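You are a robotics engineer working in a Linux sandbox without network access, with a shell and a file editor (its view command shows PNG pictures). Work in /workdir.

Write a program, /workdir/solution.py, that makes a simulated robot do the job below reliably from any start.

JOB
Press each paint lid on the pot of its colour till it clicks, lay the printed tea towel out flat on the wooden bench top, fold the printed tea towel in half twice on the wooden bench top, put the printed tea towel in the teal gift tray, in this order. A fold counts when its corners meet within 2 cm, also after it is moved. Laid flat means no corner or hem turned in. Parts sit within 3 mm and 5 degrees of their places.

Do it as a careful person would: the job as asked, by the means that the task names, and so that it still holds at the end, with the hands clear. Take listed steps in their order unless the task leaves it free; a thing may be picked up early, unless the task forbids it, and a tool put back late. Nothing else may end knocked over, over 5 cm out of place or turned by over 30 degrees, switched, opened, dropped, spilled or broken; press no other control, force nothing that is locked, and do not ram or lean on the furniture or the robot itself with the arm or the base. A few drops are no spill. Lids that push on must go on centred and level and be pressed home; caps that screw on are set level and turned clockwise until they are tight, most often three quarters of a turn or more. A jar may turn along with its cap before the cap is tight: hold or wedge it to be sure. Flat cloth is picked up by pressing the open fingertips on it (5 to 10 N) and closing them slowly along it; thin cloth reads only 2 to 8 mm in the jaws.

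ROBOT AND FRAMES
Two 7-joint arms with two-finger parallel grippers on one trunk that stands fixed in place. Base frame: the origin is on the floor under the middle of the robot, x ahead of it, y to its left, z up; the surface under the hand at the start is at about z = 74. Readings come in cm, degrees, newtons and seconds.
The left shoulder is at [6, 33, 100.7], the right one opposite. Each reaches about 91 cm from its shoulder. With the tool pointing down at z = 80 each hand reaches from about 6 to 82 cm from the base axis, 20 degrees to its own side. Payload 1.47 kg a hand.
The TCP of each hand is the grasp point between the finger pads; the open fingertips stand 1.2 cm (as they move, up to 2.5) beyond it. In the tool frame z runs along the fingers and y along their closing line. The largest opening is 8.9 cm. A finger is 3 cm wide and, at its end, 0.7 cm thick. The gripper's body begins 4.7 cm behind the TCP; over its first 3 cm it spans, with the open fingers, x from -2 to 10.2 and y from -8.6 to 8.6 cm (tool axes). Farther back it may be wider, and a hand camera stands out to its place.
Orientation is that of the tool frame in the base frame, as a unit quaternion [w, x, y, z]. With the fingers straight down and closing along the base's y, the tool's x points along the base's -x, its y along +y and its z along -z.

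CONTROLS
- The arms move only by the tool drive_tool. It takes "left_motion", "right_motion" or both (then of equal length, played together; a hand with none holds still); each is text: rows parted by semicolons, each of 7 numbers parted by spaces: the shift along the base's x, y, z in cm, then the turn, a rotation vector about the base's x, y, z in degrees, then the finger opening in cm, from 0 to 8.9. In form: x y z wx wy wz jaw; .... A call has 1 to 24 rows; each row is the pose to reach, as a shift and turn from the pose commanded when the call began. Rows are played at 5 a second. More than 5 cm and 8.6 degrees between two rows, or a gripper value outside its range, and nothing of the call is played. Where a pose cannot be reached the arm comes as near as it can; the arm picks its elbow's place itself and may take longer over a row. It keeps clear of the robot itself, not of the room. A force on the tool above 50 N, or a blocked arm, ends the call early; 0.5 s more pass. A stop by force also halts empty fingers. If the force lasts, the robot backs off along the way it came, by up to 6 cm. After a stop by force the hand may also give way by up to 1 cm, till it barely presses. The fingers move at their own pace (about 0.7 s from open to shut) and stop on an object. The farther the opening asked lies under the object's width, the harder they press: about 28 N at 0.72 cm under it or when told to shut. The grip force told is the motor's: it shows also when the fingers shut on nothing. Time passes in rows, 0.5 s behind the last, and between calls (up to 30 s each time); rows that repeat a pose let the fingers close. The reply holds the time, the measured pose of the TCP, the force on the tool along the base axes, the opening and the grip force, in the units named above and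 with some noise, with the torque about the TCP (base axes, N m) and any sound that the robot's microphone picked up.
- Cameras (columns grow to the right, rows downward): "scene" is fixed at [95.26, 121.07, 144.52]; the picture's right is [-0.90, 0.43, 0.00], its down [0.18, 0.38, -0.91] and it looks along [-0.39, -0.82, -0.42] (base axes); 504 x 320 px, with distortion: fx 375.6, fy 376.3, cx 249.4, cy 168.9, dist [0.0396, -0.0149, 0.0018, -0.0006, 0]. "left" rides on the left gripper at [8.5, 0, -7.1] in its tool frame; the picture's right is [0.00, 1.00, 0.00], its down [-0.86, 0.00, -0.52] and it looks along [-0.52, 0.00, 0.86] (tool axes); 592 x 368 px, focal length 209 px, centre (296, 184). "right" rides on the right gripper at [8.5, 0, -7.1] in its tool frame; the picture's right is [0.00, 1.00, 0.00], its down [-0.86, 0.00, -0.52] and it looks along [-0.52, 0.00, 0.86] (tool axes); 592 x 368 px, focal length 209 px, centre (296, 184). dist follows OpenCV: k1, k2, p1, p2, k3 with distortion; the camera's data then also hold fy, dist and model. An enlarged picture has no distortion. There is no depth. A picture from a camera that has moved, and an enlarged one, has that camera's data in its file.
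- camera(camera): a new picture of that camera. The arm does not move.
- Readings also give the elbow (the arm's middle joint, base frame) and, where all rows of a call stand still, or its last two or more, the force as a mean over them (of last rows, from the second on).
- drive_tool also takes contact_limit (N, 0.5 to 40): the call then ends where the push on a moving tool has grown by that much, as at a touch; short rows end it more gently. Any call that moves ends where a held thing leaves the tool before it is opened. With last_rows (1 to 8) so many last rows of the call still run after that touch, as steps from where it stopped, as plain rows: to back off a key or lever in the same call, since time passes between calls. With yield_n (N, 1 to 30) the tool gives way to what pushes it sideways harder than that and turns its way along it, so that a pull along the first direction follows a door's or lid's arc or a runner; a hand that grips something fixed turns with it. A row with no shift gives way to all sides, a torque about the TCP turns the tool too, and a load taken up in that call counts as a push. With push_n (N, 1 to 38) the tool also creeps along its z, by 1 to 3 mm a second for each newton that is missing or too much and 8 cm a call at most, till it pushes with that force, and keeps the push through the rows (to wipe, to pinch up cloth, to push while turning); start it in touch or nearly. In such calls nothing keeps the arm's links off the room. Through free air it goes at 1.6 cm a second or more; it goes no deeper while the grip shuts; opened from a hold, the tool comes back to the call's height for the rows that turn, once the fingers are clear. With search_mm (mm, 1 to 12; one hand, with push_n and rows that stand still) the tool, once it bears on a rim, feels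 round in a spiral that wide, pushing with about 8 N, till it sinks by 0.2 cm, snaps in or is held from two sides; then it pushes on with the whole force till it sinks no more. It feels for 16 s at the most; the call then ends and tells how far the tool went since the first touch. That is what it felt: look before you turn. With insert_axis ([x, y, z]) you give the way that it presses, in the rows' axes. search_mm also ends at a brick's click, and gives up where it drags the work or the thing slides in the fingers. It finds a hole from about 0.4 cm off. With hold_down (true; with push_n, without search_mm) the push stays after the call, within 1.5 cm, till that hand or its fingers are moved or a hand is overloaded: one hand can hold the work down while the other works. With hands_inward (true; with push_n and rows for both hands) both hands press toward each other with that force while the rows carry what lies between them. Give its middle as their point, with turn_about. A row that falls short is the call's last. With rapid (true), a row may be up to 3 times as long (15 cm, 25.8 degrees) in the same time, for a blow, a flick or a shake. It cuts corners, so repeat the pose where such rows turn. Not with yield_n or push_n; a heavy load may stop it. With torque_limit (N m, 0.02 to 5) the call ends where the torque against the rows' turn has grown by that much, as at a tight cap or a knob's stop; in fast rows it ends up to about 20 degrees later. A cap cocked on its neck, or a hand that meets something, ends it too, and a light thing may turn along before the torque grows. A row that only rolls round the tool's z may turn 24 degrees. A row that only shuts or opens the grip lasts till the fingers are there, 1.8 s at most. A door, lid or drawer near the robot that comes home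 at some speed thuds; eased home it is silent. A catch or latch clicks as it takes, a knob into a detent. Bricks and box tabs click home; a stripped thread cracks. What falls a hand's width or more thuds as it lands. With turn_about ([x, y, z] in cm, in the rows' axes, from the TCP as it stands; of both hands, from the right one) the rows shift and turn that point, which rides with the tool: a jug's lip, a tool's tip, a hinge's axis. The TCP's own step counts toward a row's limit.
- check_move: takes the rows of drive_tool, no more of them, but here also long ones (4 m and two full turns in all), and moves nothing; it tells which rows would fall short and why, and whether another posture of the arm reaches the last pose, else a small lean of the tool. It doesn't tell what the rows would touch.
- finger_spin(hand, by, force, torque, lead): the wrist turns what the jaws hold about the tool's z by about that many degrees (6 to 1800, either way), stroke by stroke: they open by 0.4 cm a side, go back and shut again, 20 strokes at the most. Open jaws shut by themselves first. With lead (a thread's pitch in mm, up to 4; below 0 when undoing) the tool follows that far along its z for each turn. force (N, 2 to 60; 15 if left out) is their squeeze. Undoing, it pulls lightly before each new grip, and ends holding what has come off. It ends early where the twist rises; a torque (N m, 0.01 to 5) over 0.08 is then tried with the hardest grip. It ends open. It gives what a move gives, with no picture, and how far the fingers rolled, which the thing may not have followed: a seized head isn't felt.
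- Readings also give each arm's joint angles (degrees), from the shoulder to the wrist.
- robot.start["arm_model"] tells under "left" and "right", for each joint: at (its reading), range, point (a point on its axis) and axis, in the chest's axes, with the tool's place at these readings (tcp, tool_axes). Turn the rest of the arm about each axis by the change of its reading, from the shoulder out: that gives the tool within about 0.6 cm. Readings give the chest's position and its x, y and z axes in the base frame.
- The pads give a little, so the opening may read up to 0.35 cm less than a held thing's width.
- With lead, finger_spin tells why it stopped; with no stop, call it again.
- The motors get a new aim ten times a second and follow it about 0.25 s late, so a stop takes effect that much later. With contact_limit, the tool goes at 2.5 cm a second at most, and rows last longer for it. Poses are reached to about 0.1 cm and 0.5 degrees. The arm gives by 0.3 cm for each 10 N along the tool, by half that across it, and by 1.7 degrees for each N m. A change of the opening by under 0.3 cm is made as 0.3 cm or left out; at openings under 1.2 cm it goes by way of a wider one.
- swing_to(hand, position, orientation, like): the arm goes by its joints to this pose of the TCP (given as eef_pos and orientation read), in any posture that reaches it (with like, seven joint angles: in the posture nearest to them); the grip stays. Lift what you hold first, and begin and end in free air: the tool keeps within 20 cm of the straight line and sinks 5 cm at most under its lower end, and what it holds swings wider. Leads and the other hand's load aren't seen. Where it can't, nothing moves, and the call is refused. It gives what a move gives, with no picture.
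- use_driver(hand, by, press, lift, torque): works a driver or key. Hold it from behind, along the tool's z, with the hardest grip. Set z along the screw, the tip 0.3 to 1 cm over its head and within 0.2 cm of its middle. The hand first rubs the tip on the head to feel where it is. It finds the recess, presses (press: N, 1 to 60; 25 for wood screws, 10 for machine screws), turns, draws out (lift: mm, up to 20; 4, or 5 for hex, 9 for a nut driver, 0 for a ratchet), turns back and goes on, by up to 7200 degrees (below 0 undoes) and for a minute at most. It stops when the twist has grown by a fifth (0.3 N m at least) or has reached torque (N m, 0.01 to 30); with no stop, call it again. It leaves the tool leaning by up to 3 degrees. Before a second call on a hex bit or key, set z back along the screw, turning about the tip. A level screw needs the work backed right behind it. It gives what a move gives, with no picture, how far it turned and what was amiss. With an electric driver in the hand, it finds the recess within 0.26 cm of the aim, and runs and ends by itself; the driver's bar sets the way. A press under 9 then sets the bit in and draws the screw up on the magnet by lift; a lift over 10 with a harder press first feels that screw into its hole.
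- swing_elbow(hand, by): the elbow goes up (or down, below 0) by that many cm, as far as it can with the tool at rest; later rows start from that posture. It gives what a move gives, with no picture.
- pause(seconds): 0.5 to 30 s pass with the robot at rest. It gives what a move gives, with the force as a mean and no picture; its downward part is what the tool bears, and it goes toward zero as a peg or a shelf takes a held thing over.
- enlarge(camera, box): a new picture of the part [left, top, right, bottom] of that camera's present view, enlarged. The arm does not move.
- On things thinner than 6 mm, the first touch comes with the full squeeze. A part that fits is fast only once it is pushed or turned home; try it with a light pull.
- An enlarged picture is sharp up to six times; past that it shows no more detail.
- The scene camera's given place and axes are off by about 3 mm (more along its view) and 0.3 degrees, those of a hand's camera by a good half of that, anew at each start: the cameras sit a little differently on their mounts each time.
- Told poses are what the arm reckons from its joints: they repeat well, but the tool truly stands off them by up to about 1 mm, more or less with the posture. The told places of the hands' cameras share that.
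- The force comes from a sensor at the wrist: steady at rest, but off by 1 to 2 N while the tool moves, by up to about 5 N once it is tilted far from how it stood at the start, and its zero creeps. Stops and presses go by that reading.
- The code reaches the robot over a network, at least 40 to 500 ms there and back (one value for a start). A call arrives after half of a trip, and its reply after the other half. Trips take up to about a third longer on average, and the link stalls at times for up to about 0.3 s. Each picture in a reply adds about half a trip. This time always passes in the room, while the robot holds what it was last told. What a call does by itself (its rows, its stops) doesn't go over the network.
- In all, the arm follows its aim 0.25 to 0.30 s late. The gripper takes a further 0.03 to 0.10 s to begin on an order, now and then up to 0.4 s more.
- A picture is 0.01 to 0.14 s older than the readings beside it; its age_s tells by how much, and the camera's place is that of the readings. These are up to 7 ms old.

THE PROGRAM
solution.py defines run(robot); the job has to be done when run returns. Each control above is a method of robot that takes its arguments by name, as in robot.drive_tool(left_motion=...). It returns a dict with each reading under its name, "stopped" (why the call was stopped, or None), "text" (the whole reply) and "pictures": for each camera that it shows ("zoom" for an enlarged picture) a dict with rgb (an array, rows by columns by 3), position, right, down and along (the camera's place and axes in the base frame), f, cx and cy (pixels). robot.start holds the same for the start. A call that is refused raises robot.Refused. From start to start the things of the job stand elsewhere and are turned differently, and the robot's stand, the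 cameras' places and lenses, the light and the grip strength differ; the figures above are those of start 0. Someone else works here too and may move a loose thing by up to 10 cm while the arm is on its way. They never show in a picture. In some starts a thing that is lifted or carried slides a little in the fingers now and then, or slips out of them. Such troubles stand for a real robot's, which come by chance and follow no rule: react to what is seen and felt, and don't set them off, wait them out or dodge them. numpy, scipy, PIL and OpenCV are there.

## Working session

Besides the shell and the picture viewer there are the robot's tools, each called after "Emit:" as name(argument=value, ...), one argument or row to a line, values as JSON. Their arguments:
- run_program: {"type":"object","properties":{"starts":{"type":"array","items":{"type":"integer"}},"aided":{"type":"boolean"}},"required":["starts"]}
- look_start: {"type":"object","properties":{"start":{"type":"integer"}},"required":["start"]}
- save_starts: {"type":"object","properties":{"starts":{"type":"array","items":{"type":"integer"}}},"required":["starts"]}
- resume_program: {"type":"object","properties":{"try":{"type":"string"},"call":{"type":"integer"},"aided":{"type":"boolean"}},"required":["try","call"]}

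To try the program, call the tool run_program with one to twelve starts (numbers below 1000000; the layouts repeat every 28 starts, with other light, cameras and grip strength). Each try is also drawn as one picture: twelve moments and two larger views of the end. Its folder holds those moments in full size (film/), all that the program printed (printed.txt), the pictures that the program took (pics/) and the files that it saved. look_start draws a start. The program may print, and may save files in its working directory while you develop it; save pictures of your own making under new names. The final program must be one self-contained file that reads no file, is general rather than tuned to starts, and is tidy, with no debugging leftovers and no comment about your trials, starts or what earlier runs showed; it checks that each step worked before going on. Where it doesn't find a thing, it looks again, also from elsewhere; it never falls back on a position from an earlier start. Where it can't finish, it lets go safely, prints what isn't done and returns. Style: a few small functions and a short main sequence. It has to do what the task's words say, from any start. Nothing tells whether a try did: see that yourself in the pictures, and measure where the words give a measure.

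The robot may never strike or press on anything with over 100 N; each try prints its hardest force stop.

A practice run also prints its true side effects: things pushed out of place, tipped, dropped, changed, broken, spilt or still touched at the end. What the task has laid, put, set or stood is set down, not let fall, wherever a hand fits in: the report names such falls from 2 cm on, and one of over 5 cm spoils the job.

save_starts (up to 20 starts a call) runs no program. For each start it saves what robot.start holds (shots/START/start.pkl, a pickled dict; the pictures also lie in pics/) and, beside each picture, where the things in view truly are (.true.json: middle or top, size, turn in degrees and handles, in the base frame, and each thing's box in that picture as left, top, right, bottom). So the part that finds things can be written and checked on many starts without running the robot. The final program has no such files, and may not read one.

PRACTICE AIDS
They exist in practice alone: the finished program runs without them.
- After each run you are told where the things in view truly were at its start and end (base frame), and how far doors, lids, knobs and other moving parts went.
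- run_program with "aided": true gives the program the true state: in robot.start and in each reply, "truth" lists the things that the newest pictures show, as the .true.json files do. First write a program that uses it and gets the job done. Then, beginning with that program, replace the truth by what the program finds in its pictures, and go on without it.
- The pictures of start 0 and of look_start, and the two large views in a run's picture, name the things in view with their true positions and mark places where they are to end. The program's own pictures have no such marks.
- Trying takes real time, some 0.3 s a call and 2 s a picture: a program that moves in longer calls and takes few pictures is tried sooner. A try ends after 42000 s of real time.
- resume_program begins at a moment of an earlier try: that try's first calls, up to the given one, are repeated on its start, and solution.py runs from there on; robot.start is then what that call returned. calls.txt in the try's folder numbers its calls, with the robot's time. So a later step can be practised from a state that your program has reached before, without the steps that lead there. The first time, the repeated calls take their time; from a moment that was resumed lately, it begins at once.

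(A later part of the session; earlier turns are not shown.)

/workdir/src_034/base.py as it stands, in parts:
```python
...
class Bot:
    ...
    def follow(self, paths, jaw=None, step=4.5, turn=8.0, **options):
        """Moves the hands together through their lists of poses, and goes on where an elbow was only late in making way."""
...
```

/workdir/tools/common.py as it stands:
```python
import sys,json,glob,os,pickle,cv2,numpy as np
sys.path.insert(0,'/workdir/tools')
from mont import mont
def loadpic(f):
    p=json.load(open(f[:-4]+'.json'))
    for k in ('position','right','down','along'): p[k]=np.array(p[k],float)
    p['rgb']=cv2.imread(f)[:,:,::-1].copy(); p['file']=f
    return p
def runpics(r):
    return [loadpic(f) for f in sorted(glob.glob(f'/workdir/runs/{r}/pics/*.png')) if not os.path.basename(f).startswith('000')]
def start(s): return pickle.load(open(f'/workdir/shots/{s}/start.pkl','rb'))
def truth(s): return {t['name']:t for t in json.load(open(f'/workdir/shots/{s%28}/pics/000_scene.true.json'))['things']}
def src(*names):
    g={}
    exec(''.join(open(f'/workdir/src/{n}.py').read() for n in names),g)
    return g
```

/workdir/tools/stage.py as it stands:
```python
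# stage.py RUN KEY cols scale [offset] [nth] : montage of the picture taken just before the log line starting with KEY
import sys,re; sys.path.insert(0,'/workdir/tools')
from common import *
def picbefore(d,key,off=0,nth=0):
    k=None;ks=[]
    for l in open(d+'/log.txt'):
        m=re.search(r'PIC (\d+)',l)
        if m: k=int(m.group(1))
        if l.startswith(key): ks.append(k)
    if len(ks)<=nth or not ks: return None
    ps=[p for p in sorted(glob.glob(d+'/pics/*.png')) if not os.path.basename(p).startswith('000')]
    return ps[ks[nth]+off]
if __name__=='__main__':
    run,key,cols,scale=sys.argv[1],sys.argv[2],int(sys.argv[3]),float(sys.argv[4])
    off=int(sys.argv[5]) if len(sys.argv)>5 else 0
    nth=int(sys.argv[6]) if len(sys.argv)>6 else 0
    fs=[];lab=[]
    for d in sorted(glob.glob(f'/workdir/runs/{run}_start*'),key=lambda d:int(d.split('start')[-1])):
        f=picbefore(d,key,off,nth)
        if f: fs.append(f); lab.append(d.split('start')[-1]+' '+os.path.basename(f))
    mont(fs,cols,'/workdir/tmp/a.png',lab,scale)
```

```bash
cd /workdir; for s in 287 321; do echo == $s; tail -8 runs/034_start$s/log.txt | cut -c1-420; cat runs/034_start$s/printed.txt | tail -5; done; for s in 281 284 293 300 304 305 307 312 315; do echo "== $s"; grep -E "^(VARIANT|ENDS [24]|SHUT|BEHIND|HELD|DOWN|LOOSE|LAID|Z_shut)" runs/034_start$s/log.txt | sed -E 's/^VARIANT.*side.: (-?1).*left=Grip\(yaw=270, inset=1.5, depth=([0-9.]+).*right=Grip\(yaw=90, inset=1.5, depth=([0-9.]+).*/VAR side \1 d2 \2 d4 \3/; s/ xyz.*//' | awk '/^VAR/{print} /^ENDS 2/{f=1} f{print}' | cut -c1-190; done
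```

```text
== 287
    rep = f(**kw)
           ~~~~~~~~~~~~^^
Refused: row 1 steps farther than a row can; nothing moved

== 321
    rep = f(**kw)
           ~~~~~~~~~~~~^^
Refused: row 1 steps farther than a row can; nothing moved

== 281
VAR side -1 d2 1.9 d4 2.2
ENDS 2 0 [59.94, 6.15] [36.51, 5.84] TW (61.6 -28.3 1.9) (58.5 5.5 1.4) (60.2 6.0 1.1) (62.2 -28.7 1.2) xy 34.8
Z_shut 0.51
SHUT [58.62, 4.36, 74.48] TW (61.2 -27.9 1.9) (59.6 4.3 1.7) (60.8 4.9 0.2) (61.6 -28.3 1.3) xy 33.2
BEHIND 0.09
HELD False 0.19 0.35 [58.31, -1.46, 79.74] [39.17, -2.43, 79.98] TW (61.2 -27.9 1.9) (59.4 -1.5 7.2) (55.8 5.3 1.5) (61.6 -28.3 1.3) xy 34.1
ENDS 2 0.4 [60.42, 6.37] [36.59, 5.64] TW (61.2 -27.9 1.9) (59.2 5.8 1.9) (59.8 6.6 0.5) (61.6 -28.3 1.3) xy 34.9
Z_shut 0.29
SHUT [59.19, 4.14, 74.24] TW (61.1 -27.6 1.9) (60.6 4.2 1.7) (59.8 4.3 1.5) (61.6 -28.0 1.3) xy 32.4
BEHIND 0.0
HELD True 0.26 0.35 [58.94, -1.48, 80.05] [39.44, -2.69, 79.98] TW (61.2 -27.6 1.9) (60.3 -1.5 7.5) (59.5 -1.5 7.3) (61.6 -28.0 1.3) xy 26.6
DOWN [59.96, -11.32, 75.44] [40.59, -10.69, 75.2] TW (61.4 -13.3 0.7) (61.3 -11.3 2.8) (60.5 -11.3 2.7) (61.4 -13.7 0.3) xy 2.6
LOOSE TW (61.4 -13.3 0.6) (61.1 -13.9 0.5) (60.9 -12.4 1.0) (61.3 -13.6 0.4) xy 1.5
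LAID TW (61.5 -13.2 0.5) (61.3 -13.9 0.4) (61.0 -12.4 1.0) (61.4 -13.5 0.4) xy 1.5
ENDS 4 0 [37.4, -16.13] [61.62, -13.78] TW (61.5 -13.2 0.5) (61.3 -13.9 0.4) (61.0 -12.4 1.0) (61.4 -13.5 0.4) xy 1.5
Z_shut 0.38
SHUT [60.32, -11.67, 74.75] TW (61.7 -11.9 0.3) (61.5 -11.7 1.4) (61.2 -11.0 0.7) (61.2 -12.4 0.3) xy 1.4
BEHIND 0.18
HELD False 0.35 0.29 [39.5, -7.55, 80.06] [59.1, -6.48, 79.83] TW (60.4 -6.3 5.5) (60.2 -6.3 6.5) (59.9 -5.8 5.6) (59.3 -13.2 1.0) xy 7.4
ENDS 4 0.4 [37.35, -16.43] [61.53, -13.29] TW (61.3 -12.9 0.3) (61.3 -13.3 0.5) (61.1 -11.8 0.8) (61.0 -13.3 0.3) xy 1.5
Z_shut 0.35
SHUT [59.91, -10.95, 74.62] TW (61.1 -10.9 0.9) (61.2 -11.2 2.5) (61.2 -10.8 1.4) (60.4 -12.4 0.2) xy 1.8
BEHIND 0.11
HELD False 0.38 0.32 [39.38, -7.76, 80.01] [58.8, -5.68, 79.92] TW (60.0 -5.6 6.3) (60.1 -5.6 7.8) (60.1 -5.5 6.7) (57.2 -13.9 0.9) xy 8.9
ENDS 4 0.8 [37.74, -17.61] [61.44, -13.44] TW (60.9 -12.9 0.6) (61.1 -13.8 0.9) (61.3 -12.2 1.0) (59.4 -13.8 0.3) xy 2.5
Z_shut 0.83
SHUT [59.61, -10.8, 74.45] TW (60.3 -11.2 1.3) (60.7 -11.2 1.2) (61.0 -10.4 1.8) (58.9 -12.2 0.1) xy 2.8
BEHIND 0.0
HELD True 0.45 0.77 [39.51, -8.77, 80.14] [58.43, -5.88, 80.12] TW (58.6 -5.9 7.2) (59.4 -6.1 6.9) (59.8 -5.3 7.5) (55.7 -13.8 0.9) xy 9.4
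DOWN [40.7, 36.13, 75.4] [40.01, 17.13, 75.39] TW (40.0 17.0 2.4) (39.9 17.0 1.9) (40.2 15.6 2.7) (43.1 35.9 0.9) xy 20.5
LOOSE TW (38.3 17.1 2.1) (37.9 16.7 1.2) (39.0 15.2 2.1) (43.1 35.9 1.0) xy 21.1
LAID TW (36.9 16.5 1.4) (37.1 15.9 1.2) (38.7 15.8 1.5) (43.0 36.1 0.9) xy 21.0
== 284
VAR side -1 d2 2.6 d4 2.2
ENDS 2 0 [56.21, 2.07] [31.86, 0.92] TW (59.7 -32.6 0.8) (55.9 2.0 0.3) (54.8 2.0 0.4) (58.6 -32.2 2.3) xy 34.9
Z_shut 0.76
SHUT [54.99, -0.51, 74.32] TW (58.5 -32.6 1.0) (55.9 0.2 0.0) (56.1 -0.6 1.5) (57.4 -32.2 2.3) xy 32.9
BEHIND 0.19
HELD False 0.15 0.23 [54.85, -5.78, 79.98] [34.84, -7.25, 80.04] TW (58.6 -32.6 1.0) (52.8 1.8 0.7) (55.9 -5.8 7.2) (57.5 -32.1 2.3) xy 34.9
ENDS 2 0.4 [56.16, 1.99] [31.93, 0.15] TW (58.5 -32.6 1.0) (54.0 2.0 0.3) (55.8 1.4 0.2) (57.5 -32.2 2.3) xy 34.9
Z_shut 0.34
SHUT [55.07, -1.15, 74.28] TW (58.6 -32.3 1.0) (54.4 -1.1 0.8) (56.8 -0.9 1.4) (57.4 -31.9 2.3) xy 31.5
BEHIND 0.0
HELD True 0.34 0.3 [55.14, -5.98, 79.95] [35.14, -7.93, 80.05] TW (58.6 -32.3 1.0) (54.4 -6.0 6.6) (56.9 -5.8 7.0) (57.5 -31.8 2.3) xy 26.6
DOWN [55.27, -9.03, 74.99] [35.31, -10.13, 74.95] TW (57.3 -12.2 0.8) (54.6 -9.1 1.5) (56.9 -8.8 1.7) (57.0 -12.1 0.9) xy 4.1
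LOOSE TW (57.4 -12.5 0.7) (54.4 -11.5 1.5) (56.3 -12.2 1.5) (56.9 -12.7 1.6) xy 3.2
LAID TW (57.7 -12.4 0.6) (55.4 -11.9 1.1) (56.6 -12.4 1.2) (57.3 -12.6 1.3) xy 2.4
ENDS 4 0 [33.24, -15.5] [57.84, -12.39] TW (57.7 -12.4 0.6) (55.4 -11.9 1.1) (56.6 -12.4 1.2) (57.3 -12.6 1.3) xy 2.4
Z_shut 0.34
SHUT [56.24, -10.47, 74.46] TW (57.7 -11.7 0.1) (55.6 -10.7 1.6) (56.2 -10.7 1.5) (57.0 -10.6 1.4) xy 2.3
BEHIND 0.41
HELD False 0.34 0.34 [35.12, -6.93, 80.17] [55.19, -4.99, 80.19] TW (58.1 -11.9 0.6) (54.5 -5.0 7.4) (55.1 -5.0 7.2) (56.0 -5.0 7.1) xy 7.8
ENDS 4 0.4 [34.41, -15.86] [58.21, -12.24] TW (58.2 -12.2 0.7) (55.7 -12.0 2.2) (56.4 -11.9 2.4) (57.1 -11.8 2.2) xy 2.5
Z_shut 0.34
SHUT [56.33, -9.88, 74.4] TW (57.9 -11.4 0.3) (55.5 -10.2 1.8) (56.0 -10.2 1.8) (57.3 -9.9 1.5) xy 2.7
BEHIND 0.21
HELD False 0.46 0.3 [36.18, -7.08, 80.12] [55.52, -4.77, 80.26] TW (55.8 -12.1 0.5) (54.6 -4.9 7.6) (55.1 -4.9 7.7) (56.5 -4.6 7.3) xy 7.5
ENDS 4 0.8 [33.9, -15.0] [58.08, -11.86] TW (58.1 -11.8 0.6) (55.8 -11.7 1.5) (56.4 -12.0 1.6) (57.7 -12.0 1.2) xy 2.3
Z_shut 0.42
SHUT [56.39, -9.14, 74.44] TW (57.0 -9.3 1.2) (55.5 -9.5 2.6) (56.1 -9.5 2.8) (57.0 -9.4 2.5) xy 1.5
BEHIND 0.0
HELD True 0.49 0.42 [36.23, -6.09, 80.22] [55.44, -4.09, 80.2] TW (56.0 -4.2 7.0) (54.5 -4.2 8.4) (55.1 -4.2 8.5) (56.1 -4.1 8.3) xy 1.6
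DOWN [37.33, 33.64, 75.37] [34.88, 14.44, 75.26] TW (34.8 14.2 2.3) (35.1 15.1 3.5) (35.0 14.9 3.7) (34.9 13.9 3.5) xy 1.2
LOOSE TW (33.2 13.7 1.5) (32.7 14.8 2.9) (32.4 14.4 2.9) (32.1 13.4 2.5) xy 1.5
LAID TW (33.3 13.3 0.9) (32.0 14.9 1.8) (32.0 14.2 1.9) (31.9 13.1 1.4) xy 2.1
== 293
VAR side -1 d2 2.6 d4 3.0
ENDS 2 0 [57.67, 16.94] [33.02, 17.82] TW (57.0 -17.7 2.0) (55.7 17.3 1.8) (57.3 16.7 0.1) (57.4 -17.5 1.2) xy 35.0
Z_shut 0.25
SHUT [56.33, 14.52, 74.22] TW (56.4 -17.3 2.1) (56.5 14.7 2.5) (57.3 14.7 0.1) (56.9 -17.3 1.4) xy 32.0
BEHIND 0.0
HELD True 0.25 0.83 [55.69, 9.07, 79.91] [35.34, 9.39, 79.84] TW (56.6 -17.3 2.0) (55.9 9.1 8.2) (56.5 9.8 5.3) (57.0 -17.2 1.3) xy 27.1
DOWN [55.94, -10.57, 74.91] [35.56, -10.95, 74.9] TW (57.9 -12.8 0.9) (56.1 -10.6 3.2) (56.6 -9.7 0.5) (57.5 -13.0 0.5) xy 3.4
LOOSE TW (57.8 -13.0 0.9) (56.5 -13.9 0.4) (56.8 -10.7 0.7) (57.5 -13.0 0.5) xy 3.2
LAID TW (57.9 -13.0 0.9) (56.7 -14.0 0.3) (57.0 -11.2 0.7) (57.6 -13.0 0.5) xy 2.8
ENDS 4 0 [32.93, -15.35] [57.91, -13.53] TW (57.9 -13.0 0.9) (56.7 -14.0 0.3) (57.0 -11.2 0.7) (57.6 -13.0 0.5) xy 2.8
Z_shut 0.36
SHUT [56.37, -10.65, 74.71] TW (57.4 -10.6 1.1) (56.3 -10.9 1.8) (56.6 -10.5 0.6) (56.7 -12.2 0.1) xy 1.7
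BEHIND 0.2
HELD False 0.43 0.29 [35.14, -6.83, 80.16] [55.59, -5.74, 79.9] TW (56.6 -5.7 6.3) (55.5 -5.8 7.0) (55.8 -5.7 5.7) (55.6 -13.2 0.9) xy 7.6
ENDS 4 0.4 [32.95, -14.52] [57.77, -13.62] TW (57.8 -12.6 0.8) (56.6 -14.1 0.6) (56.9 -11.6 0.7) (56.8 -13.2 0.2) xy 2.5
Z_shut 0.4
SHUT [56.29, -10.37, 74.49] TW (57.1 -10.6 1.4) (56.5 -10.7 1.5) (56.8 -10.5 1.4) (56.6 -10.6 0.3) xy 0.6
BEHIND 0.0
HELD True 0.36 0.4 [35.76, -6.09, 80.27] [55.81, -5.55, 80.13] TW (56.6 -5.7 7.1) (56.1 -5.7 7.2) (56.3 -5.6 7.1) (56.4 -6.0 5.9) xy 0.5
DOWN [32.42, 48.72, 75.36] [30.79, 28.7, 75.4] TW (30.7 28.0 2.4) (30.7 28.3 2.5) (30.9 28.0 2.3) (30.6 28.2 1.2) xy 0.4
LOOSE TW (29.7 27.7 2.2) (28.7 28.3 1.7) (30.0 28.0 2.2) (28.8 28.4 1.5) xy 1.3
LAID TW (29.6 27.3 1.5) (28.2 28.2 0.9) (29.9 27.9 1.5) (28.5 28.3 0.8) xy 1.7
== 300
VAR side -1 d2 1.9 d4 2.2
ENDS 2 0 [56.59, 7.42] [32.14, 7.61] TW (58.5 -27.2 1.1) (56.4 7.7 1.2) (56.2 6.7 1.4) (57.5 -26.8 0.3) xy 35.0
Z_shut 0.4
SHUT [55.26, 5.46, 74.52] TW (57.8 -27.0 1.2) (56.7 5.3 1.1) (56.4 5.4 0.4) (56.9 -26.7 0.4) xy 32.4
BEHIND 0.0
HELD True 0.2 0.33 [54.83, -0.06, 79.75] [34.63, -0.67, 80.0] TW (57.8 -27.0 1.1) (56.3 -0.1 6.3) (55.9 -0.1 5.7) (56.9 -26.7 0.4) xy 27.0
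DOWN [56.44, -12.65, 75.28] [36.37, -11.49, 75.01] TW (57.5 -15.4 0.3) (57.9 -12.6 1.8) (57.6 -12.7 1.2) (56.1 -15.5 0.3) xy 3.4
LOOSE TW (57.5 -15.2 0.4) (57.7 -13.1 0.7) (57.7 -13.7 0.5) (56.1 -15.3 0.3) xy 2.7
LAID TW (57.6 -15.0 0.4) (58.0 -13.1 0.8) (57.9 -13.4 0.4) (56.3 -15.1 0.3) xy 2.6
ENDS 4 0 [33.38, -15.58] [58.11, -14.93] TW (57.6 -15.0 0.4) (58.0 -13.1 0.8) (57.9 -13.4 0.4) (56.3 -15.1 0.3) xy 2.6
Z_shut 0.35
SHUT [56.76, -12.75, 74.58] TW (57.2 -12.9 1.0) (57.9 -12.4 0.5) (57.6 -12.2 0.2) (55.7 -13.0 1.2) xy 2.3
BEHIND 0.0
HELD False 0.45 0.15 [36.06, -7.34, 80.17] [56.19, -7.29, 80.04] TW (56.6 -7.3 6.4) (54.8 -2.5 0.9) (55.9 -3.3 1.6) (55.1 -7.4 6.7) xy 5.1
ENDS 4 0.4 [33.05, -15.0] [57.37, -14.45] TW (57.4 -14.4 0.8) (54.4 -3.6 1.0) (55.0 -4.5 2.4) (56.0 -14.7 1.0) xy 11.2
Z_shut 0.28
SHUT [55.77, -11.97, 74.22] TW (57.3 -12.1 1.0) (54.4 -3.6 1.0) (55.0 -4.5 2.0) (55.6 -12.2 1.6) xy 9.0
BEHIND 0.0
HELD True 0.45 0.28 [36.0, -6.6, 80.17] [55.63, -6.69, 80.33] TW (57.1 -6.7 7.2) (54.4 -2.8 0.8) (55.5 -3.6 1.1) (55.5 -6.7 7.7) xy 4.7
DOWN [30.08, 39.5, 75.47] [28.42, 19.88, 75.33] TW (28.4 18.7 2.2) (42.5 23.4 2.1) (41.8 23.4 2.4) (28.5 20.1 2.7) xy 14.9
LOOSE TW (27.1 18.8 1.1) (42.6 23.6 1.8) (42.0 23.6 2.0) (27.1 19.8 1.7) xy 16.2
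LAID TW (27.1 18.7 0.8) (42.4 24.2 1.7) (41.5 24.3 2.2) (26.8 19.8 1.4) xy 16.3
== 304
VAR side 1 d2 2.6 d4 2.2
ENDS 2 0 [55.65, 6.12] [31.87, 5.24] TW (58.9 -28.5 1.3) (55.6 6.3 1.1) (55.8 5.8 1.1) (58.5 -27.4 1.3) xy 35.0
Z_shut 0.27
SHUT [54.43, 3.48, 74.2] TW (58.6 -28.2 1.3) (55.9 3.6 0.5) (55.9 3.6 1.6) (58.1 -27.2 1.3) xy 31.9
BEHIND 0.0
HELD True 0.23 0.31 [54.25, -1.68, 80.02] [34.83, -2.9, 80.09] TW (58.6 -28.2 1.2) (55.7 -1.6 6.3) (55.7 -1.6 7.4) (58.1 -27.2 1.2) xy 26.8
DOWN [57.64, -10.39, 74.86] [38.41, -11.55, 75.06] TW (58.6 -13.5 0.5) (59.1 -10.2 1.1) (59.1 -10.2 2.3) (57.5 -12.5 1.3) xy 3.3
LOOSE TW (58.2 -13.7 0.9) (58.8 -11.0 1.2) (59.2 -12.1 1.1) (57.4 -12.9 1.0) xy 2.8
LAID TW (58.3 -13.8 0.7) (58.9 -11.2 0.9) (59.3 -12.2 0.7) (57.6 -13.0 0.9) xy 2.7
ENDS 4 0 [34.65, -15.87] [59.16, -13.7] TW (58.3 -13.8 0.7) (58.9 -11.2 0.9) (59.3 -12.2 0.7) (57.6 -13.0 0.9) xy 2.7
Z_shut 0.35
SHUT [57.51, -11.62, 74.31] TW (57.9 -12.1 0.0) (58.8 -10.6 0.3) (59.2 -11.5 0.1) (57.5 -11.9 0.1) xy 1.8
== 305
VAR side -1 d2 1.9 d4 3.0
ENDS 2 0 [61.27, 14.85] [36.62, 15.51] TW (61.4 -19.9 1.5) (61.0 15.1 0.8) (60.7 14.9 0.9) (61.0 -19.6 1.6) xy 35.0
Z_shut 0.24
SHUT [59.9, 13.07, 74.24] TW (60.8 -19.5 1.5) (61.1 13.1 0.6) (60.9 13.2 1.4) (60.3 -19.2 1.6) xy 32.7
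BEHIND 0.0
HELD True 0.24 0.27 [59.41, 7.28, 79.91] [38.83, 7.1, 79.83] TW (60.9 -19.5 1.5) (60.6 7.2 6.3) (60.4 7.2 7.3) (60.3 -19.2 1.6) xy 26.7
DOWN [60.4, -11.99, 75.34] [39.96, -11.05, 75.09] TW (61.9 -14.4 0.4) (61.6 -11.9 1.8) (61.3 -11.9 2.7) (61.4 -13.8 0.6) xy 2.6
LOOSE TW (61.8 -14.3 0.9) (60.2 -11.6 3.0) (61.0 -14.5 1.1) (61.3 -13.8 0.8) xy 3.1
LAID TW (62.1 -14.1 0.6) (61.3 -12.8 0.9) (61.3 -14.3 1.0) (61.5 -13.6 0.6) xy 1.5
ENDS 4 0 [37.67, -16.51] [62.3, -14.23] TW (62.1 -14.1 0.6) (61.3 -12.8 0.9) (61.3 -14.3 1.0) (61.5 -13.6 0.6) xy 1.5
Z_shut 0.41
SHUT [60.7, -11.49, 74.47] TW (61.7 -11.5 0.5) (62.1 -11.5 1.8) (60.0 -11.8 1.8) (61.3 -11.6 0.9) xy 2.1
BEHIND 0.0
HELD True 1.05 0.41 [39.89, -8.07, 80.18] [59.88, -6.42, 80.11] TW (60.9 -6.4 6.1) (61.3 -6.2 7.4) (59.2 -6.6 7.4) (60.5 -6.4 6.5) xy 2.1
DOWN [40.24, 46.69, 75.36] [40.35, 26.44, 75.47] TW (40.2 25.3 1.4) (40.3 24.9 2.8) (40.2 27.3 2.8) (40.3 25.9 1.9) xy 2.4
LOOSE TW (39.1 24.8 1.2) (39.1 24.7 1.4) (37.7 26.2 1.4) (39.0 26.3 1.3) xy 2.1
LAID TW (39.0 24.7 0.9) (39.0 24.6 1.1) (37.7 26.0 0.9) (38.8 26.5 1.2) xy 1.9
== 307
VAR side -1 d2 2.6 d4 3.0
ENDS 2 0 [60.74, 4.68] [36.97, 2.49] TW (60.0 3.7 2.6) (63.8 -28.8 1.1) (64.2 -29.7 0.4) (60.4 4.4 0.1) xy 34.3
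Z_shut 0.4
SHUT [59.8, 1.88, 74.55] TW (59.3 1.8 1.2) (62.9 -28.7 1.2) (63.3 -29.6 0.5) (59.8 2.0 0.4) xy 31.8
BEHIND 0.0
HELD True 0.4 0.92 [59.69, -3.2, 79.76] [40.28, -5.5, 80.05] TW (59.2 -3.3 6.4) (62.9 -28.7 1.2) (63.3 -29.6 0.5) (59.7 -3.0 5.5) xy 26.8
DOWN [63.27, -8.44, 74.93] [44.08, -11.87, 74.91] TW (62.8 -8.6 1.6) (63.3 -10.4 1.1) (63.9 -11.6 0.5) (63.2 -8.3 0.7) xy 3.4
LOOSE TW (64.0 -10.9 0.6) (63.7 -11.2 0.5) (63.9 -11.9 0.4) (62.5 -9.0 2.2) xy 3.2
LAID TW (64.6 -11.2 0.8) (63.9 -11.7 0.5) (63.9 -11.8 0.4) (61.6 -10.6 2.2) xy 3.1
ENDS 4 0 [40.6, -15.33] [64.91, -11.51] TW (64.6 -11.2 0.8) (63.9 -11.7 0.5) (63.9 -11.8 0.4) (61.6 -10.6 2.2) xy 3.1
Z_shut 0.36
SHUT [63.03, -8.81, 74.38] TW (63.6 -8.8 1.7) (63.5 -8.9 1.2) (63.0 -9.4 0.1) (61.8 -9.1 1.8) xy 1.8
BEHIND 0.0
HELD True 0.33 0.33 [42.18, -6.76, 80.17] [62.04, -3.92, 80.18] TW (62.6 -3.8 7.5) (62.5 -3.9 7.0) (62.3 -4.2 5.9) (60.7 -4.0 7.6) xy 1.9
DOWN [40.86, 36.48, 75.42] [38.95, 16.52, 75.34] TW (38.9 15.7 2.6) (38.8 16.3 2.2) (45.9 33.6 0.5) (39.1 17.6 2.7) xy 19.2
LOOSE TW (36.9 15.6 0.9) (36.7 16.3 0.8) (45.9 33.6 0.5) (38.6 18.0 2.3) xy 20.1
LAID TW (34.3 18.1 0.5) (36.5 16.5 0.5) (45.9 33.7 0.5) (36.0 19.9 2.2) xy 19.6
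== 312
VAR side -1 d2 2.6 d4 2.2
ENDS 2 0 [56.78, 2.26] [33.23, 2.78] TW (58.2 -32.4 0.4) (56.5 2.3 0.4) (56.1 1.8 1.7) (57.7 -32.0 0.5) xy 34.7
Z_shut 0.27
SHUT [55.37, -0.21, 74.26] TW (57.5 -32.2 0.2) (56.0 1.9 0.2) (57.4 -0.3 1.2) (57.0 -31.9 0.4) xy 34.1
BEHIND 0.09
HELD False 0.27 0.32 [54.98, -5.62, 79.94] [35.66, -5.65, 79.99] TW (57.6 -32.1 0.2) (52.2 2.3 1.0) (56.9 -5.7 6.9) (57.1 -31.8 0.3) xy 34.8
ENDS 2 0.4 [56.36, 2.42] [33.24, 2.0] TW (57.5 -32.1 0.3) (55.2 2.8 0.3) (56.9 1.8 0.4) (57.0 -31.8 0.4) xy 35.0
Z_shut 0.44
SHUT [55.24, -0.44, 74.23] TW (57.4 -32.0 0.2) (54.8 1.2 0.1) (57.2 -0.4 1.5) (56.8 -31.6 0.4) xy 33.3
BEHIND 0.03
HELD True 0.24 0.41 [54.77, -5.55, 79.99] [35.97, -6.39, 80.02] TW (57.4 -32.0 0.2) (51.5 1.8 0.5) (56.8 -5.6 7.3) (56.9 -31.6 0.3) xy 34.3
DOWN [56.5, -10.22, 74.96] [37.72, -10.02, 75.17] TW (56.3 -14.2 0.2) (42.9 3.2 3.1) (58.4 -10.2 2.3) (55.8 -13.8 0.4) xy 22.0
LOOSE TW (56.5 -14.2 0.1) (42.9 3.1 3.1) (58.3 -13.4 0.6) (56.1 -13.8 0.3) xy 22.6
LAID TW (56.7 -14.0 0.1) (42.8 3.0 3.1) (58.4 -13.8 1.0) (56.3 -13.6 0.3) xy 22.9
ENDS 4 0 [33.71, -15.83] [58.46, -13.83] TW (56.7 -14.0 0.1) (42.8 3.0 3.1) (58.4 -13.8 1.0) (56.3 -13.6 0.3) xy 22.9
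Z_shut 0.59
SHUT [56.85, -11.64, 74.38] TW (56.3 -11.9 0.3) (42.2 2.9 3.1) (58.5 -11.7 0.9) (55.9 -11.9 0.5) xy 21.9
BEHIND 0.0
HELD True 0.27 0.2 [35.99, -7.33, 80.13] [56.32, -6.47, 80.21] TW (55.6 -6.5 6.1) (42.4 3.2 3.1) (57.9 -6.3 6.9) (55.3 -6.5 6.5) xy 18.2
DOWN [36.57, 34.12, 75.43] [33.92, 13.94, 75.3] TW (55.6 9.2 0.6) (52.1 33.1 0.5) (33.8 12.2 1.9) (33.9 15.1 1.5) xy 27.8
LOOSE TW (55.3 9.1 0.5) (52.0 33.1 0.5) (31.7 12.7 0.8) (32.5 15.3 0.5) xy 28.8
LAID TW (55.2 9.1 0.5) (52.0 33.1 0.5) (31.4 12.8 0.9) (32.5 15.3 0.5) xy 28.9
== 315
VAR side -1 d2 1.9 d4 3.0
ENDS 2 0 [54.96, -10.59] [30.48, -13.05] TW (60.4 -44.6 0.3) (54.4 -10.4 1.0) (54.0 -11.1 1.6) (59.3 -44.7 0.5) xy 34.7
Z_shut 0.24
SHUT [53.65, -12.73, 74.27] TW (60.0 -44.5 0.2) (54.5 -12.5 1.1) (54.2 -12.6 1.2) (58.8 -44.7 0.7) xy 32.5
BEHIND 0.0
HELD True 0.24 0.2 [54.16, -18.12, 79.96] [33.84, -20.93, 80.1] TW (60.0 -44.5 0.2) (55.0 -18.0 6.8) (54.7 -18.1 7.0) (58.8 -44.7 0.7) xy 27.0
DOWN [59.3, -22.4, 75.46] [38.92, -24.07, 74.83] TW (60.0 -26.5 0.6) (59.9 -22.1 2.4) (59.6 -22.1 2.5) (58.8 -26.3 1.1) xy 4.4
LOOSE TW (60.1 -26.1 0.3) (60.7 -23.0 1.1) (59.8 -24.4 0.8) (58.9 -26.0 0.9) xy 3.5
LAID TW (59.7 -26.9 0.4) (59.8 -24.1 1.2) (59.1 -25.9 0.4) (58.6 -26.8 0.6) xy 3.0
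ENDS 4 0 [35.26, -27.23] [60.12, -27.05] TW (59.7 -26.9 0.4) (59.8 -24.1 1.2) (59.1 -25.9 0.4) (58.6 -26.8 0.6) xy 3.0
Z_shut 0.44
SHUT [58.67, -24.06, 74.35] TW (59.0 -24.4 1.6) (59.8 -23.8 0.3) (59.0 -24.1 1.4) (58.0 -24.2 1.7) xy 1.8
BEHIND 0.0
HELD True 0.41 0.41 [38.12, -19.04, 80.19] [58.45, -19.19, 80.26] TW (58.8 -19.2 7.5) (57.3 -13.0 0.8) (58.8 -19.1 7.3) (57.9 -19.1 7.5) xy 6.4
DOWN [37.66, 20.78, 75.39] [36.95, 0.38, 75.3] TW (36.9 0.2 2.6) (53.0 17.0 0.5) (37.0 -0.1 2.4) (37.0 0.9 2.6) xy 23.4
LOOSE TW (35.6 -0.3 1.5) (53.0 17.0 0.5) (35.9 -0.2 1.4) (35.6 0.7 1.8) xy 24.5
LAID TW (35.6 -0.6 1.1) (53.0 17.3 0.5) (36.0 -0.3 1.1) (35.5 0.6 1.4) xy 25.0
```

```bash
cd /workdir
cat tools/zm.py tools/im.py; grep -nE "^(VIEW_flat|FOLDED|ENDS|LAID)" -A1 runs/034_start305/log.txt | cut -c1-150
```

```text
# zm.py RUN starts KEY:off:nth,... scale : rows = starts
import sys; sys.path.insert(0,'/workdir/tools')
from stage import *
run,starts,keys,scale=sys.argv[1:5]
ims=[];lab=[]
for s in starts.split(','):
    for k in keys.split(','):
        a=k.split(':'); f=picbefore(f'/workdir/runs/{run}_start{s}',a[0],*map(int,a[1:]))
        im=cv2.imread(f) if f else np.zeros((368,592,3),np.uint8)
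        im=cv2.resize(im,(592,368))
        if len(sys.argv)>5:
            l,t,r,b=map(int,sys.argv[5].split(',')); im=im[t:b,l:r]
        ims.append(im); lab.append(s+' '+k)
mont(ims,len(keys.split(',')),'/workdir/tmp/a.png',lab,float(scale))
# im.py cols scale RUN_startS:callnum,callnum[@l,t,r,b] ... -> tmp/a.png
import sys,glob; sys.path.insert(0,'/workdir/tools')
from common import *
ims=[];lab=[]
for a in sys.argv[3:]:
    a,*box=a.split('@'); d,ns=a.split(':')
    for n in ns.split(','):
        f=glob.glob(f'/workdir/runs/{d}/pics/{int(n):03d}_*.png')[0]
        im=cv2.imread(f)
        if box:
            l,t,r,b=map(int,box[0].split(',')); im=im[t:b,l:r]
        ims.append(im); lab.append(d[4:]+':'+n)
h=max(i.shape[0] for i in ims); w=max(i.shape[1] for i in ims)
ims=[cv2.resize(i,(w,h)) for i in ims]
mont(ims,int(sys.argv[1]),'/workdir/tmp/a.png',lab,float(sys.argv[2]))
12:VIEW_flat 0 False None 0.32 TW (81.1 53.1 0.1) (73.6 52.7 0.1) (77.7 48.5 0.8) (79.5 52.5 1.3) xy 7.5 xyz 7.5 open 0.21 top 6.3 [([64.3, 42.9], np.
13-#8 [61] t=18.8  l n=12 [60.19, 45.48, 103.95, 270.16, -0.08, 0.24] F[0.3, -0.4, 0.2] w8.88 j7=66 | r n=12 [53.54, -33.52, 104.03, 90.0, 0.08, -0.24
--
78:VIEW_flat 1 False 90 1.02 TW (35.4 -21.1 0.1) (34.7 14.1 0.1) (82.0 16.1 2.1) (85.0 -17.7 0.1) xy 59.6 xyz 59.7 open 0.97 top 2.9 [([34.2, 14.3], n
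79-#61 [1485] t=128.0  l n=12 [37.4, 11.85, 84.24, 271.62, 0.16, 0.0] F[0.1, -0.1, 0.0] w8.88 j7=125 | r n=12 [38.16, -18.73, 83.94, 91.46, -0.08, -0.
--
82:ENDS 1 0 [34.57, 13.9] [35.25, -21.25] TW (35.4 -21.1 0.1) (34.7 14.1 0.1) (82.0 16.1 2.1) (85.0 -17.7 0.1) xy 59.6 xyz 59.7 open 0.97 top 2.9
83-#64 [1491] t=129.8  l n=4 [35.49, 11.36, 75.51, 271.13, 1.7, 0.1] F[0.1, 0.1, 0.2] w4.21 j7=130 | r n=4 [36.16, -18.69, 75.57, 90.97, 1.86, -0.07] 
--
108:VIEW_flat 2 True 90 1.06 TW (83.4 -18.8 1.6) (83.5 16.1 1.6) (35.8 16.9 0.7) (35.2 -18.1 0.1) xy 59.5 xyz 59.5 open 1.0 top 1.7 [([35.0, -18.3], n
109-#83 [1798] t=164.8  l n=12 [38.12, 15.88, 84.1, 269.51, -0.0, -0.16] F[0.1, -0.1, -0.3] w8.88 j7=111 | r n=12 [37.9, -16.62, 84.04, 90.16, 0.0, 0.
--
112:ENDS 1 0 [35.41, 17.01] [35.2, -18.25] TW (83.4 -18.8 1.6) (83.5 16.1 1.6) (35.8 16.9 0.7) (35.2 -18.1 0.1) xy 59.5 xyz 59.5 open 1.0 top 1.7
113-#86 [1804] t=166.6  l n=4 [36.33, 15.51, 75.49, 269.84, 1.62, 0.16] F[0.4, -0.2, 0.4] w4.24 j7=121 | r n=4 [36.09, -16.81, 75.44, 89.35, 1.62, -0.
--
141:LAID TW (61.4 -19.9 1.5) (61.0 15.1 0.8) (60.7 14.9 0.9) (61.0 -19.6 1.6) xy 35.0 xyz 35.0 open 0.5 top 1.7
142-#106 [1965] t=190.2  l n=12 [48.04, 25.17, 116.02, 180.23, -0.0, 0.34] F[0.1, 0.8, -0.3] w8.88 j7=9 | r n=12 [49.08, -2.51, 95.94, 180.11, 0.11, -
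--
146:FOLDED [25.41, 37.23] 887.36 TW (61.4 -19.9 1.5) (61.0 15.1 0.8) (60.7 14.9 0.9) (61.0 -19.6 1.6) xy 35.0 xyz 35.0 open 0.5 top 1.7
147-#109 [1971] t=193.3  l n=9 [59.18, 12.73, 83.91, 177.36, -0.23, -0.22] F[0.9, 0.0, -0.3] w8.88 j7=27 | r n=9 [38.79, 12.48, 83.99, 177.59, -0.0, -
--
150:ENDS 2 0 [61.27, 14.85] [36.62, 15.51] TW (61.4 -19.9 1.5) (61.0 15.1 0.8) (60.7 14.9 0.9) (61.0 -19.6 1.6) xy 35.0 xyz 35.0 open 0.5 top 1.7
151-#112 [1977] t=195.1  l n=4 [59.76, 15.14, 75.59, 178.51, -0.15, -2.63] F[0.3, -0.5, -0.3] w4.40 j7=26 | r n=4 [39.44, 14.49, 75.57, 178.17, 0.19, 
--
189:LAID TW (62.1 -14.1 0.6) (61.3 -12.8 0.9) (61.3 -14.3 1.0) (61.5 -13.6 0.6) xy 1.5 xyz 1.6 open 0.26 top 2.8
190-#138 [2324] t=222.8  l n=12 [48.02, 25.0, 116.08, 180.0, 0.23, -0.23] F[0.1, 0.1, -0.4] w8.88 j7=9 | r n=12 [49.51, -5.26, 95.97, 179.89, -0.34, -
--
194:FOLDED [25.57, 18.47] 446.04 TW (62.1 -14.1 0.6) (61.3 -12.8 0.9) (61.3 -14.3 1.0) (61.5 -13.6 0.6) xy 1.5 xyz 1.6 open 0.26 top 2.8
195-#141 [2337] t=226.9  l n=15 [39.78, -13.03, 80.97, 155.18, -0.04, 0.36] F[0.2, 0.0, -0.4] w8.88 j7=43 | r n=15 [60.18, -11.63, 85.05, 185.16, 0.0,
--
198:ENDS 4 0 [37.67, -16.51] [62.3, -14.23] TW (62.1 -14.1 0.6) (61.3 -12.8 0.9) (61.3 -14.3 1.0) (61.5 -13.6 0.6) xy 1.5 xyz 1.6 open 0.26 top 2.8
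199-#144 [2349] t=228.7  l n=4 [39.33, -15.13, 75.53, 155.27, 2.37, 4.41] F[0.1, -0.1, 0.0] w5.21 j7=50 | r n=4 [60.82, -13.92, 75.57, 185.51, -0.12, 
--
239:LAID TW (39.0 24.7 0.9) (39.0 24.6 1.1) (37.7 26.0 0.9) (38.8 26.5 1.2) xy 1.9 xyz 1.9 open 0.24 top 4.4
240-#172 [2888] t=267.4  l n=24 [44.68, 40.2, 94.63, 247.16, 0.03, -0.25] F[0.3, 0.3, -0.2] w8.88 j7=49 | r n=24 [50.33, -2.89, 96.45, 169.9, -0.22, 0
```

```bash
cd /workdir && python tools/zm.py 034 304,312,284,293 "TAILS:1:0,LAID:1:0,ENDS 2:1:0,ENDS 4:0:0" 1.5 166,90,426,290 2>&1 | tail -3; cat tools/stage.py | head -30
```

```text
# stage.py RUN KEY cols scale [offset] [nth] : montage of the picture taken just before the log line starting with KEY
import sys,re; sys.path.insert(0,'/workdir/tools')
from common import *
def picbefore(d,key,off=0,nth=0):
    k=None;ks=[]
    for l in open(d+'/log.txt'):
        m=re.search(r'PIC (\d+)',l)
        if m: k=int(m.group(1))
        if l.startswith(key): ks.append(k)
    if len(ks)<=nth or not ks: return None
    ps=[p for p in sorted(glob.glob(d+'/pics/*.png')) if not os.path.basename(p).startswith('000')]
    return ps[ks[nth]+off]
if __name__=='__main__':
    run,key,cols,scale=sys.argv[1],sys.argv[2],int(sys.argv[3]),float(sys.argv[4])
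    off=int(sys.argv[5]) if len(sys.argv)>5 else 0
    nth=int(sys.argv[6]) if len(sys.argv)>6 else 0
    fs=[];lab=[]
    for d in sorted(glob.glob(f'/workdir/runs/{run}_start*'),key=lambda d:int(d.split('start')[-1])):
        f=picbefore(d,key,off,nth)
        if f: fs.append(f); lab.append(d.split('start')[-1]+' '+os.path.basename(f))
    mont(fs,cols,'/workdir/tmp/a.png',lab,scale)
```

View /workdir/tmp/a.png

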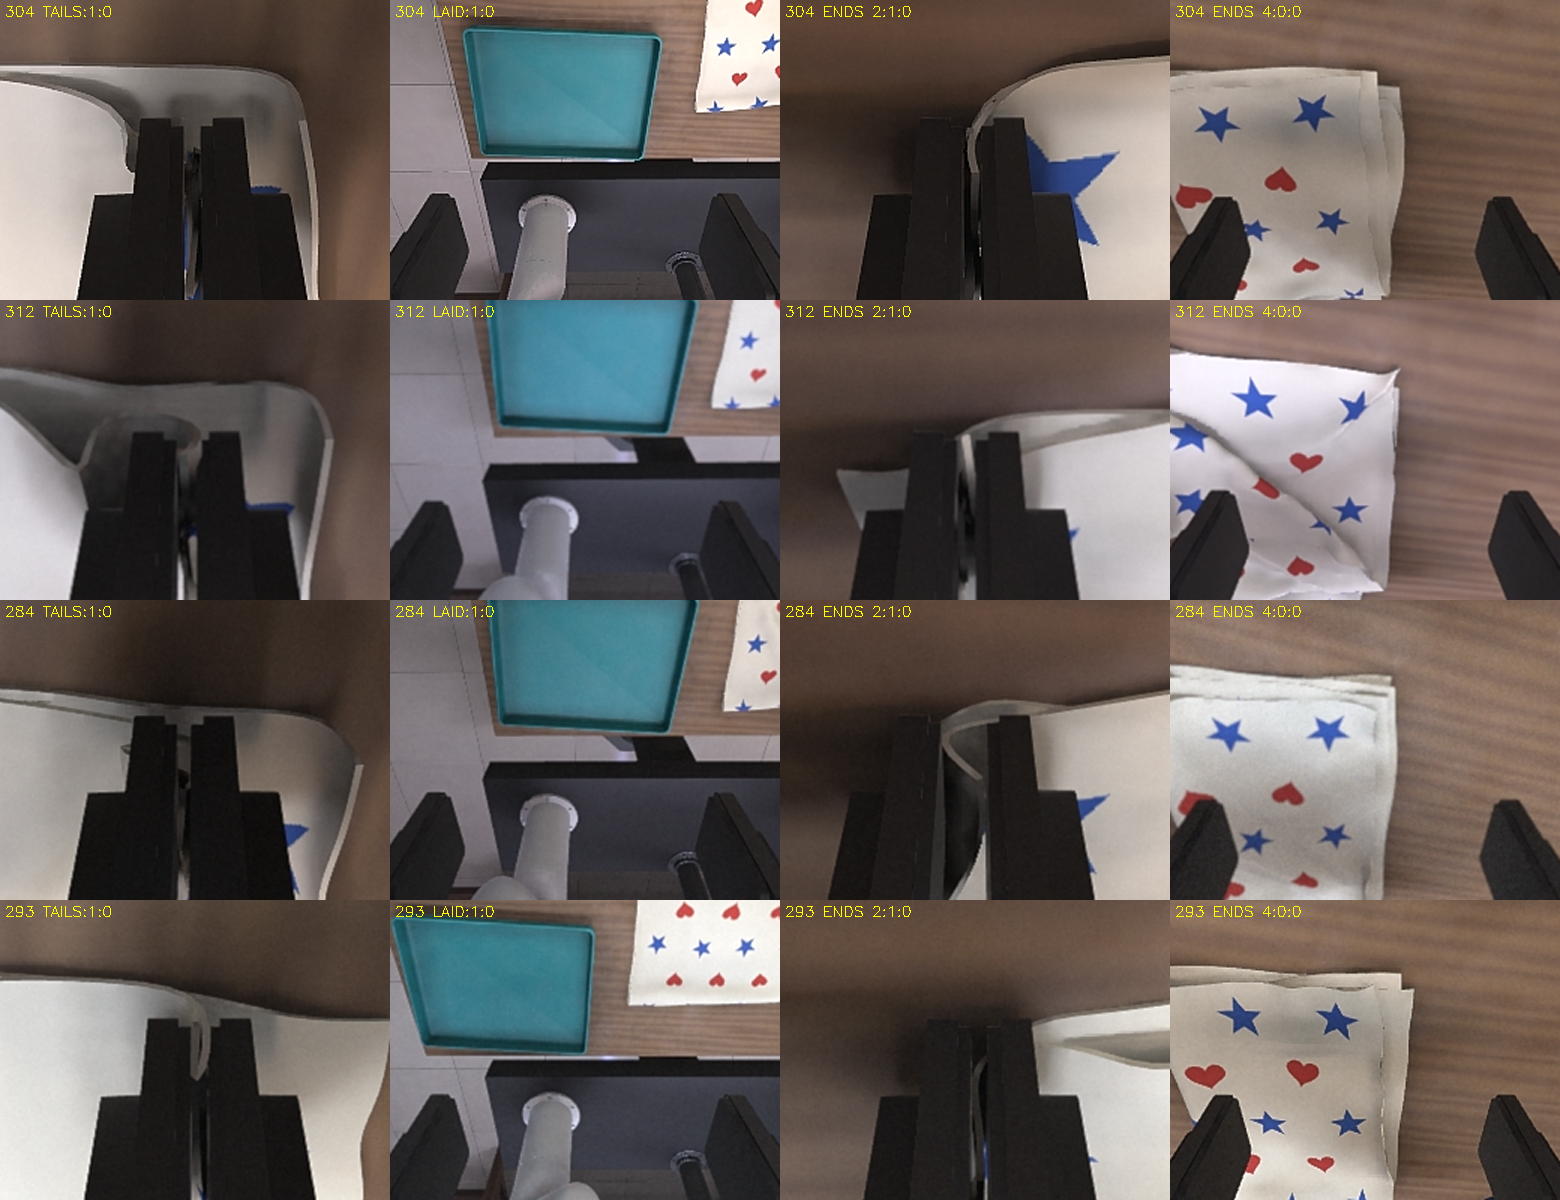

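```bash
cd /workdir && python tools/zm.py 034 281,284,293,300,304,305,307,312,315 "LOOSE:-1:0,LOOSE:0:0,LAID:-1:0,LAID:0:0,ENDS 2:-1:0" 0.5 2>&1 | tail -3
```

```text
(no output)
```

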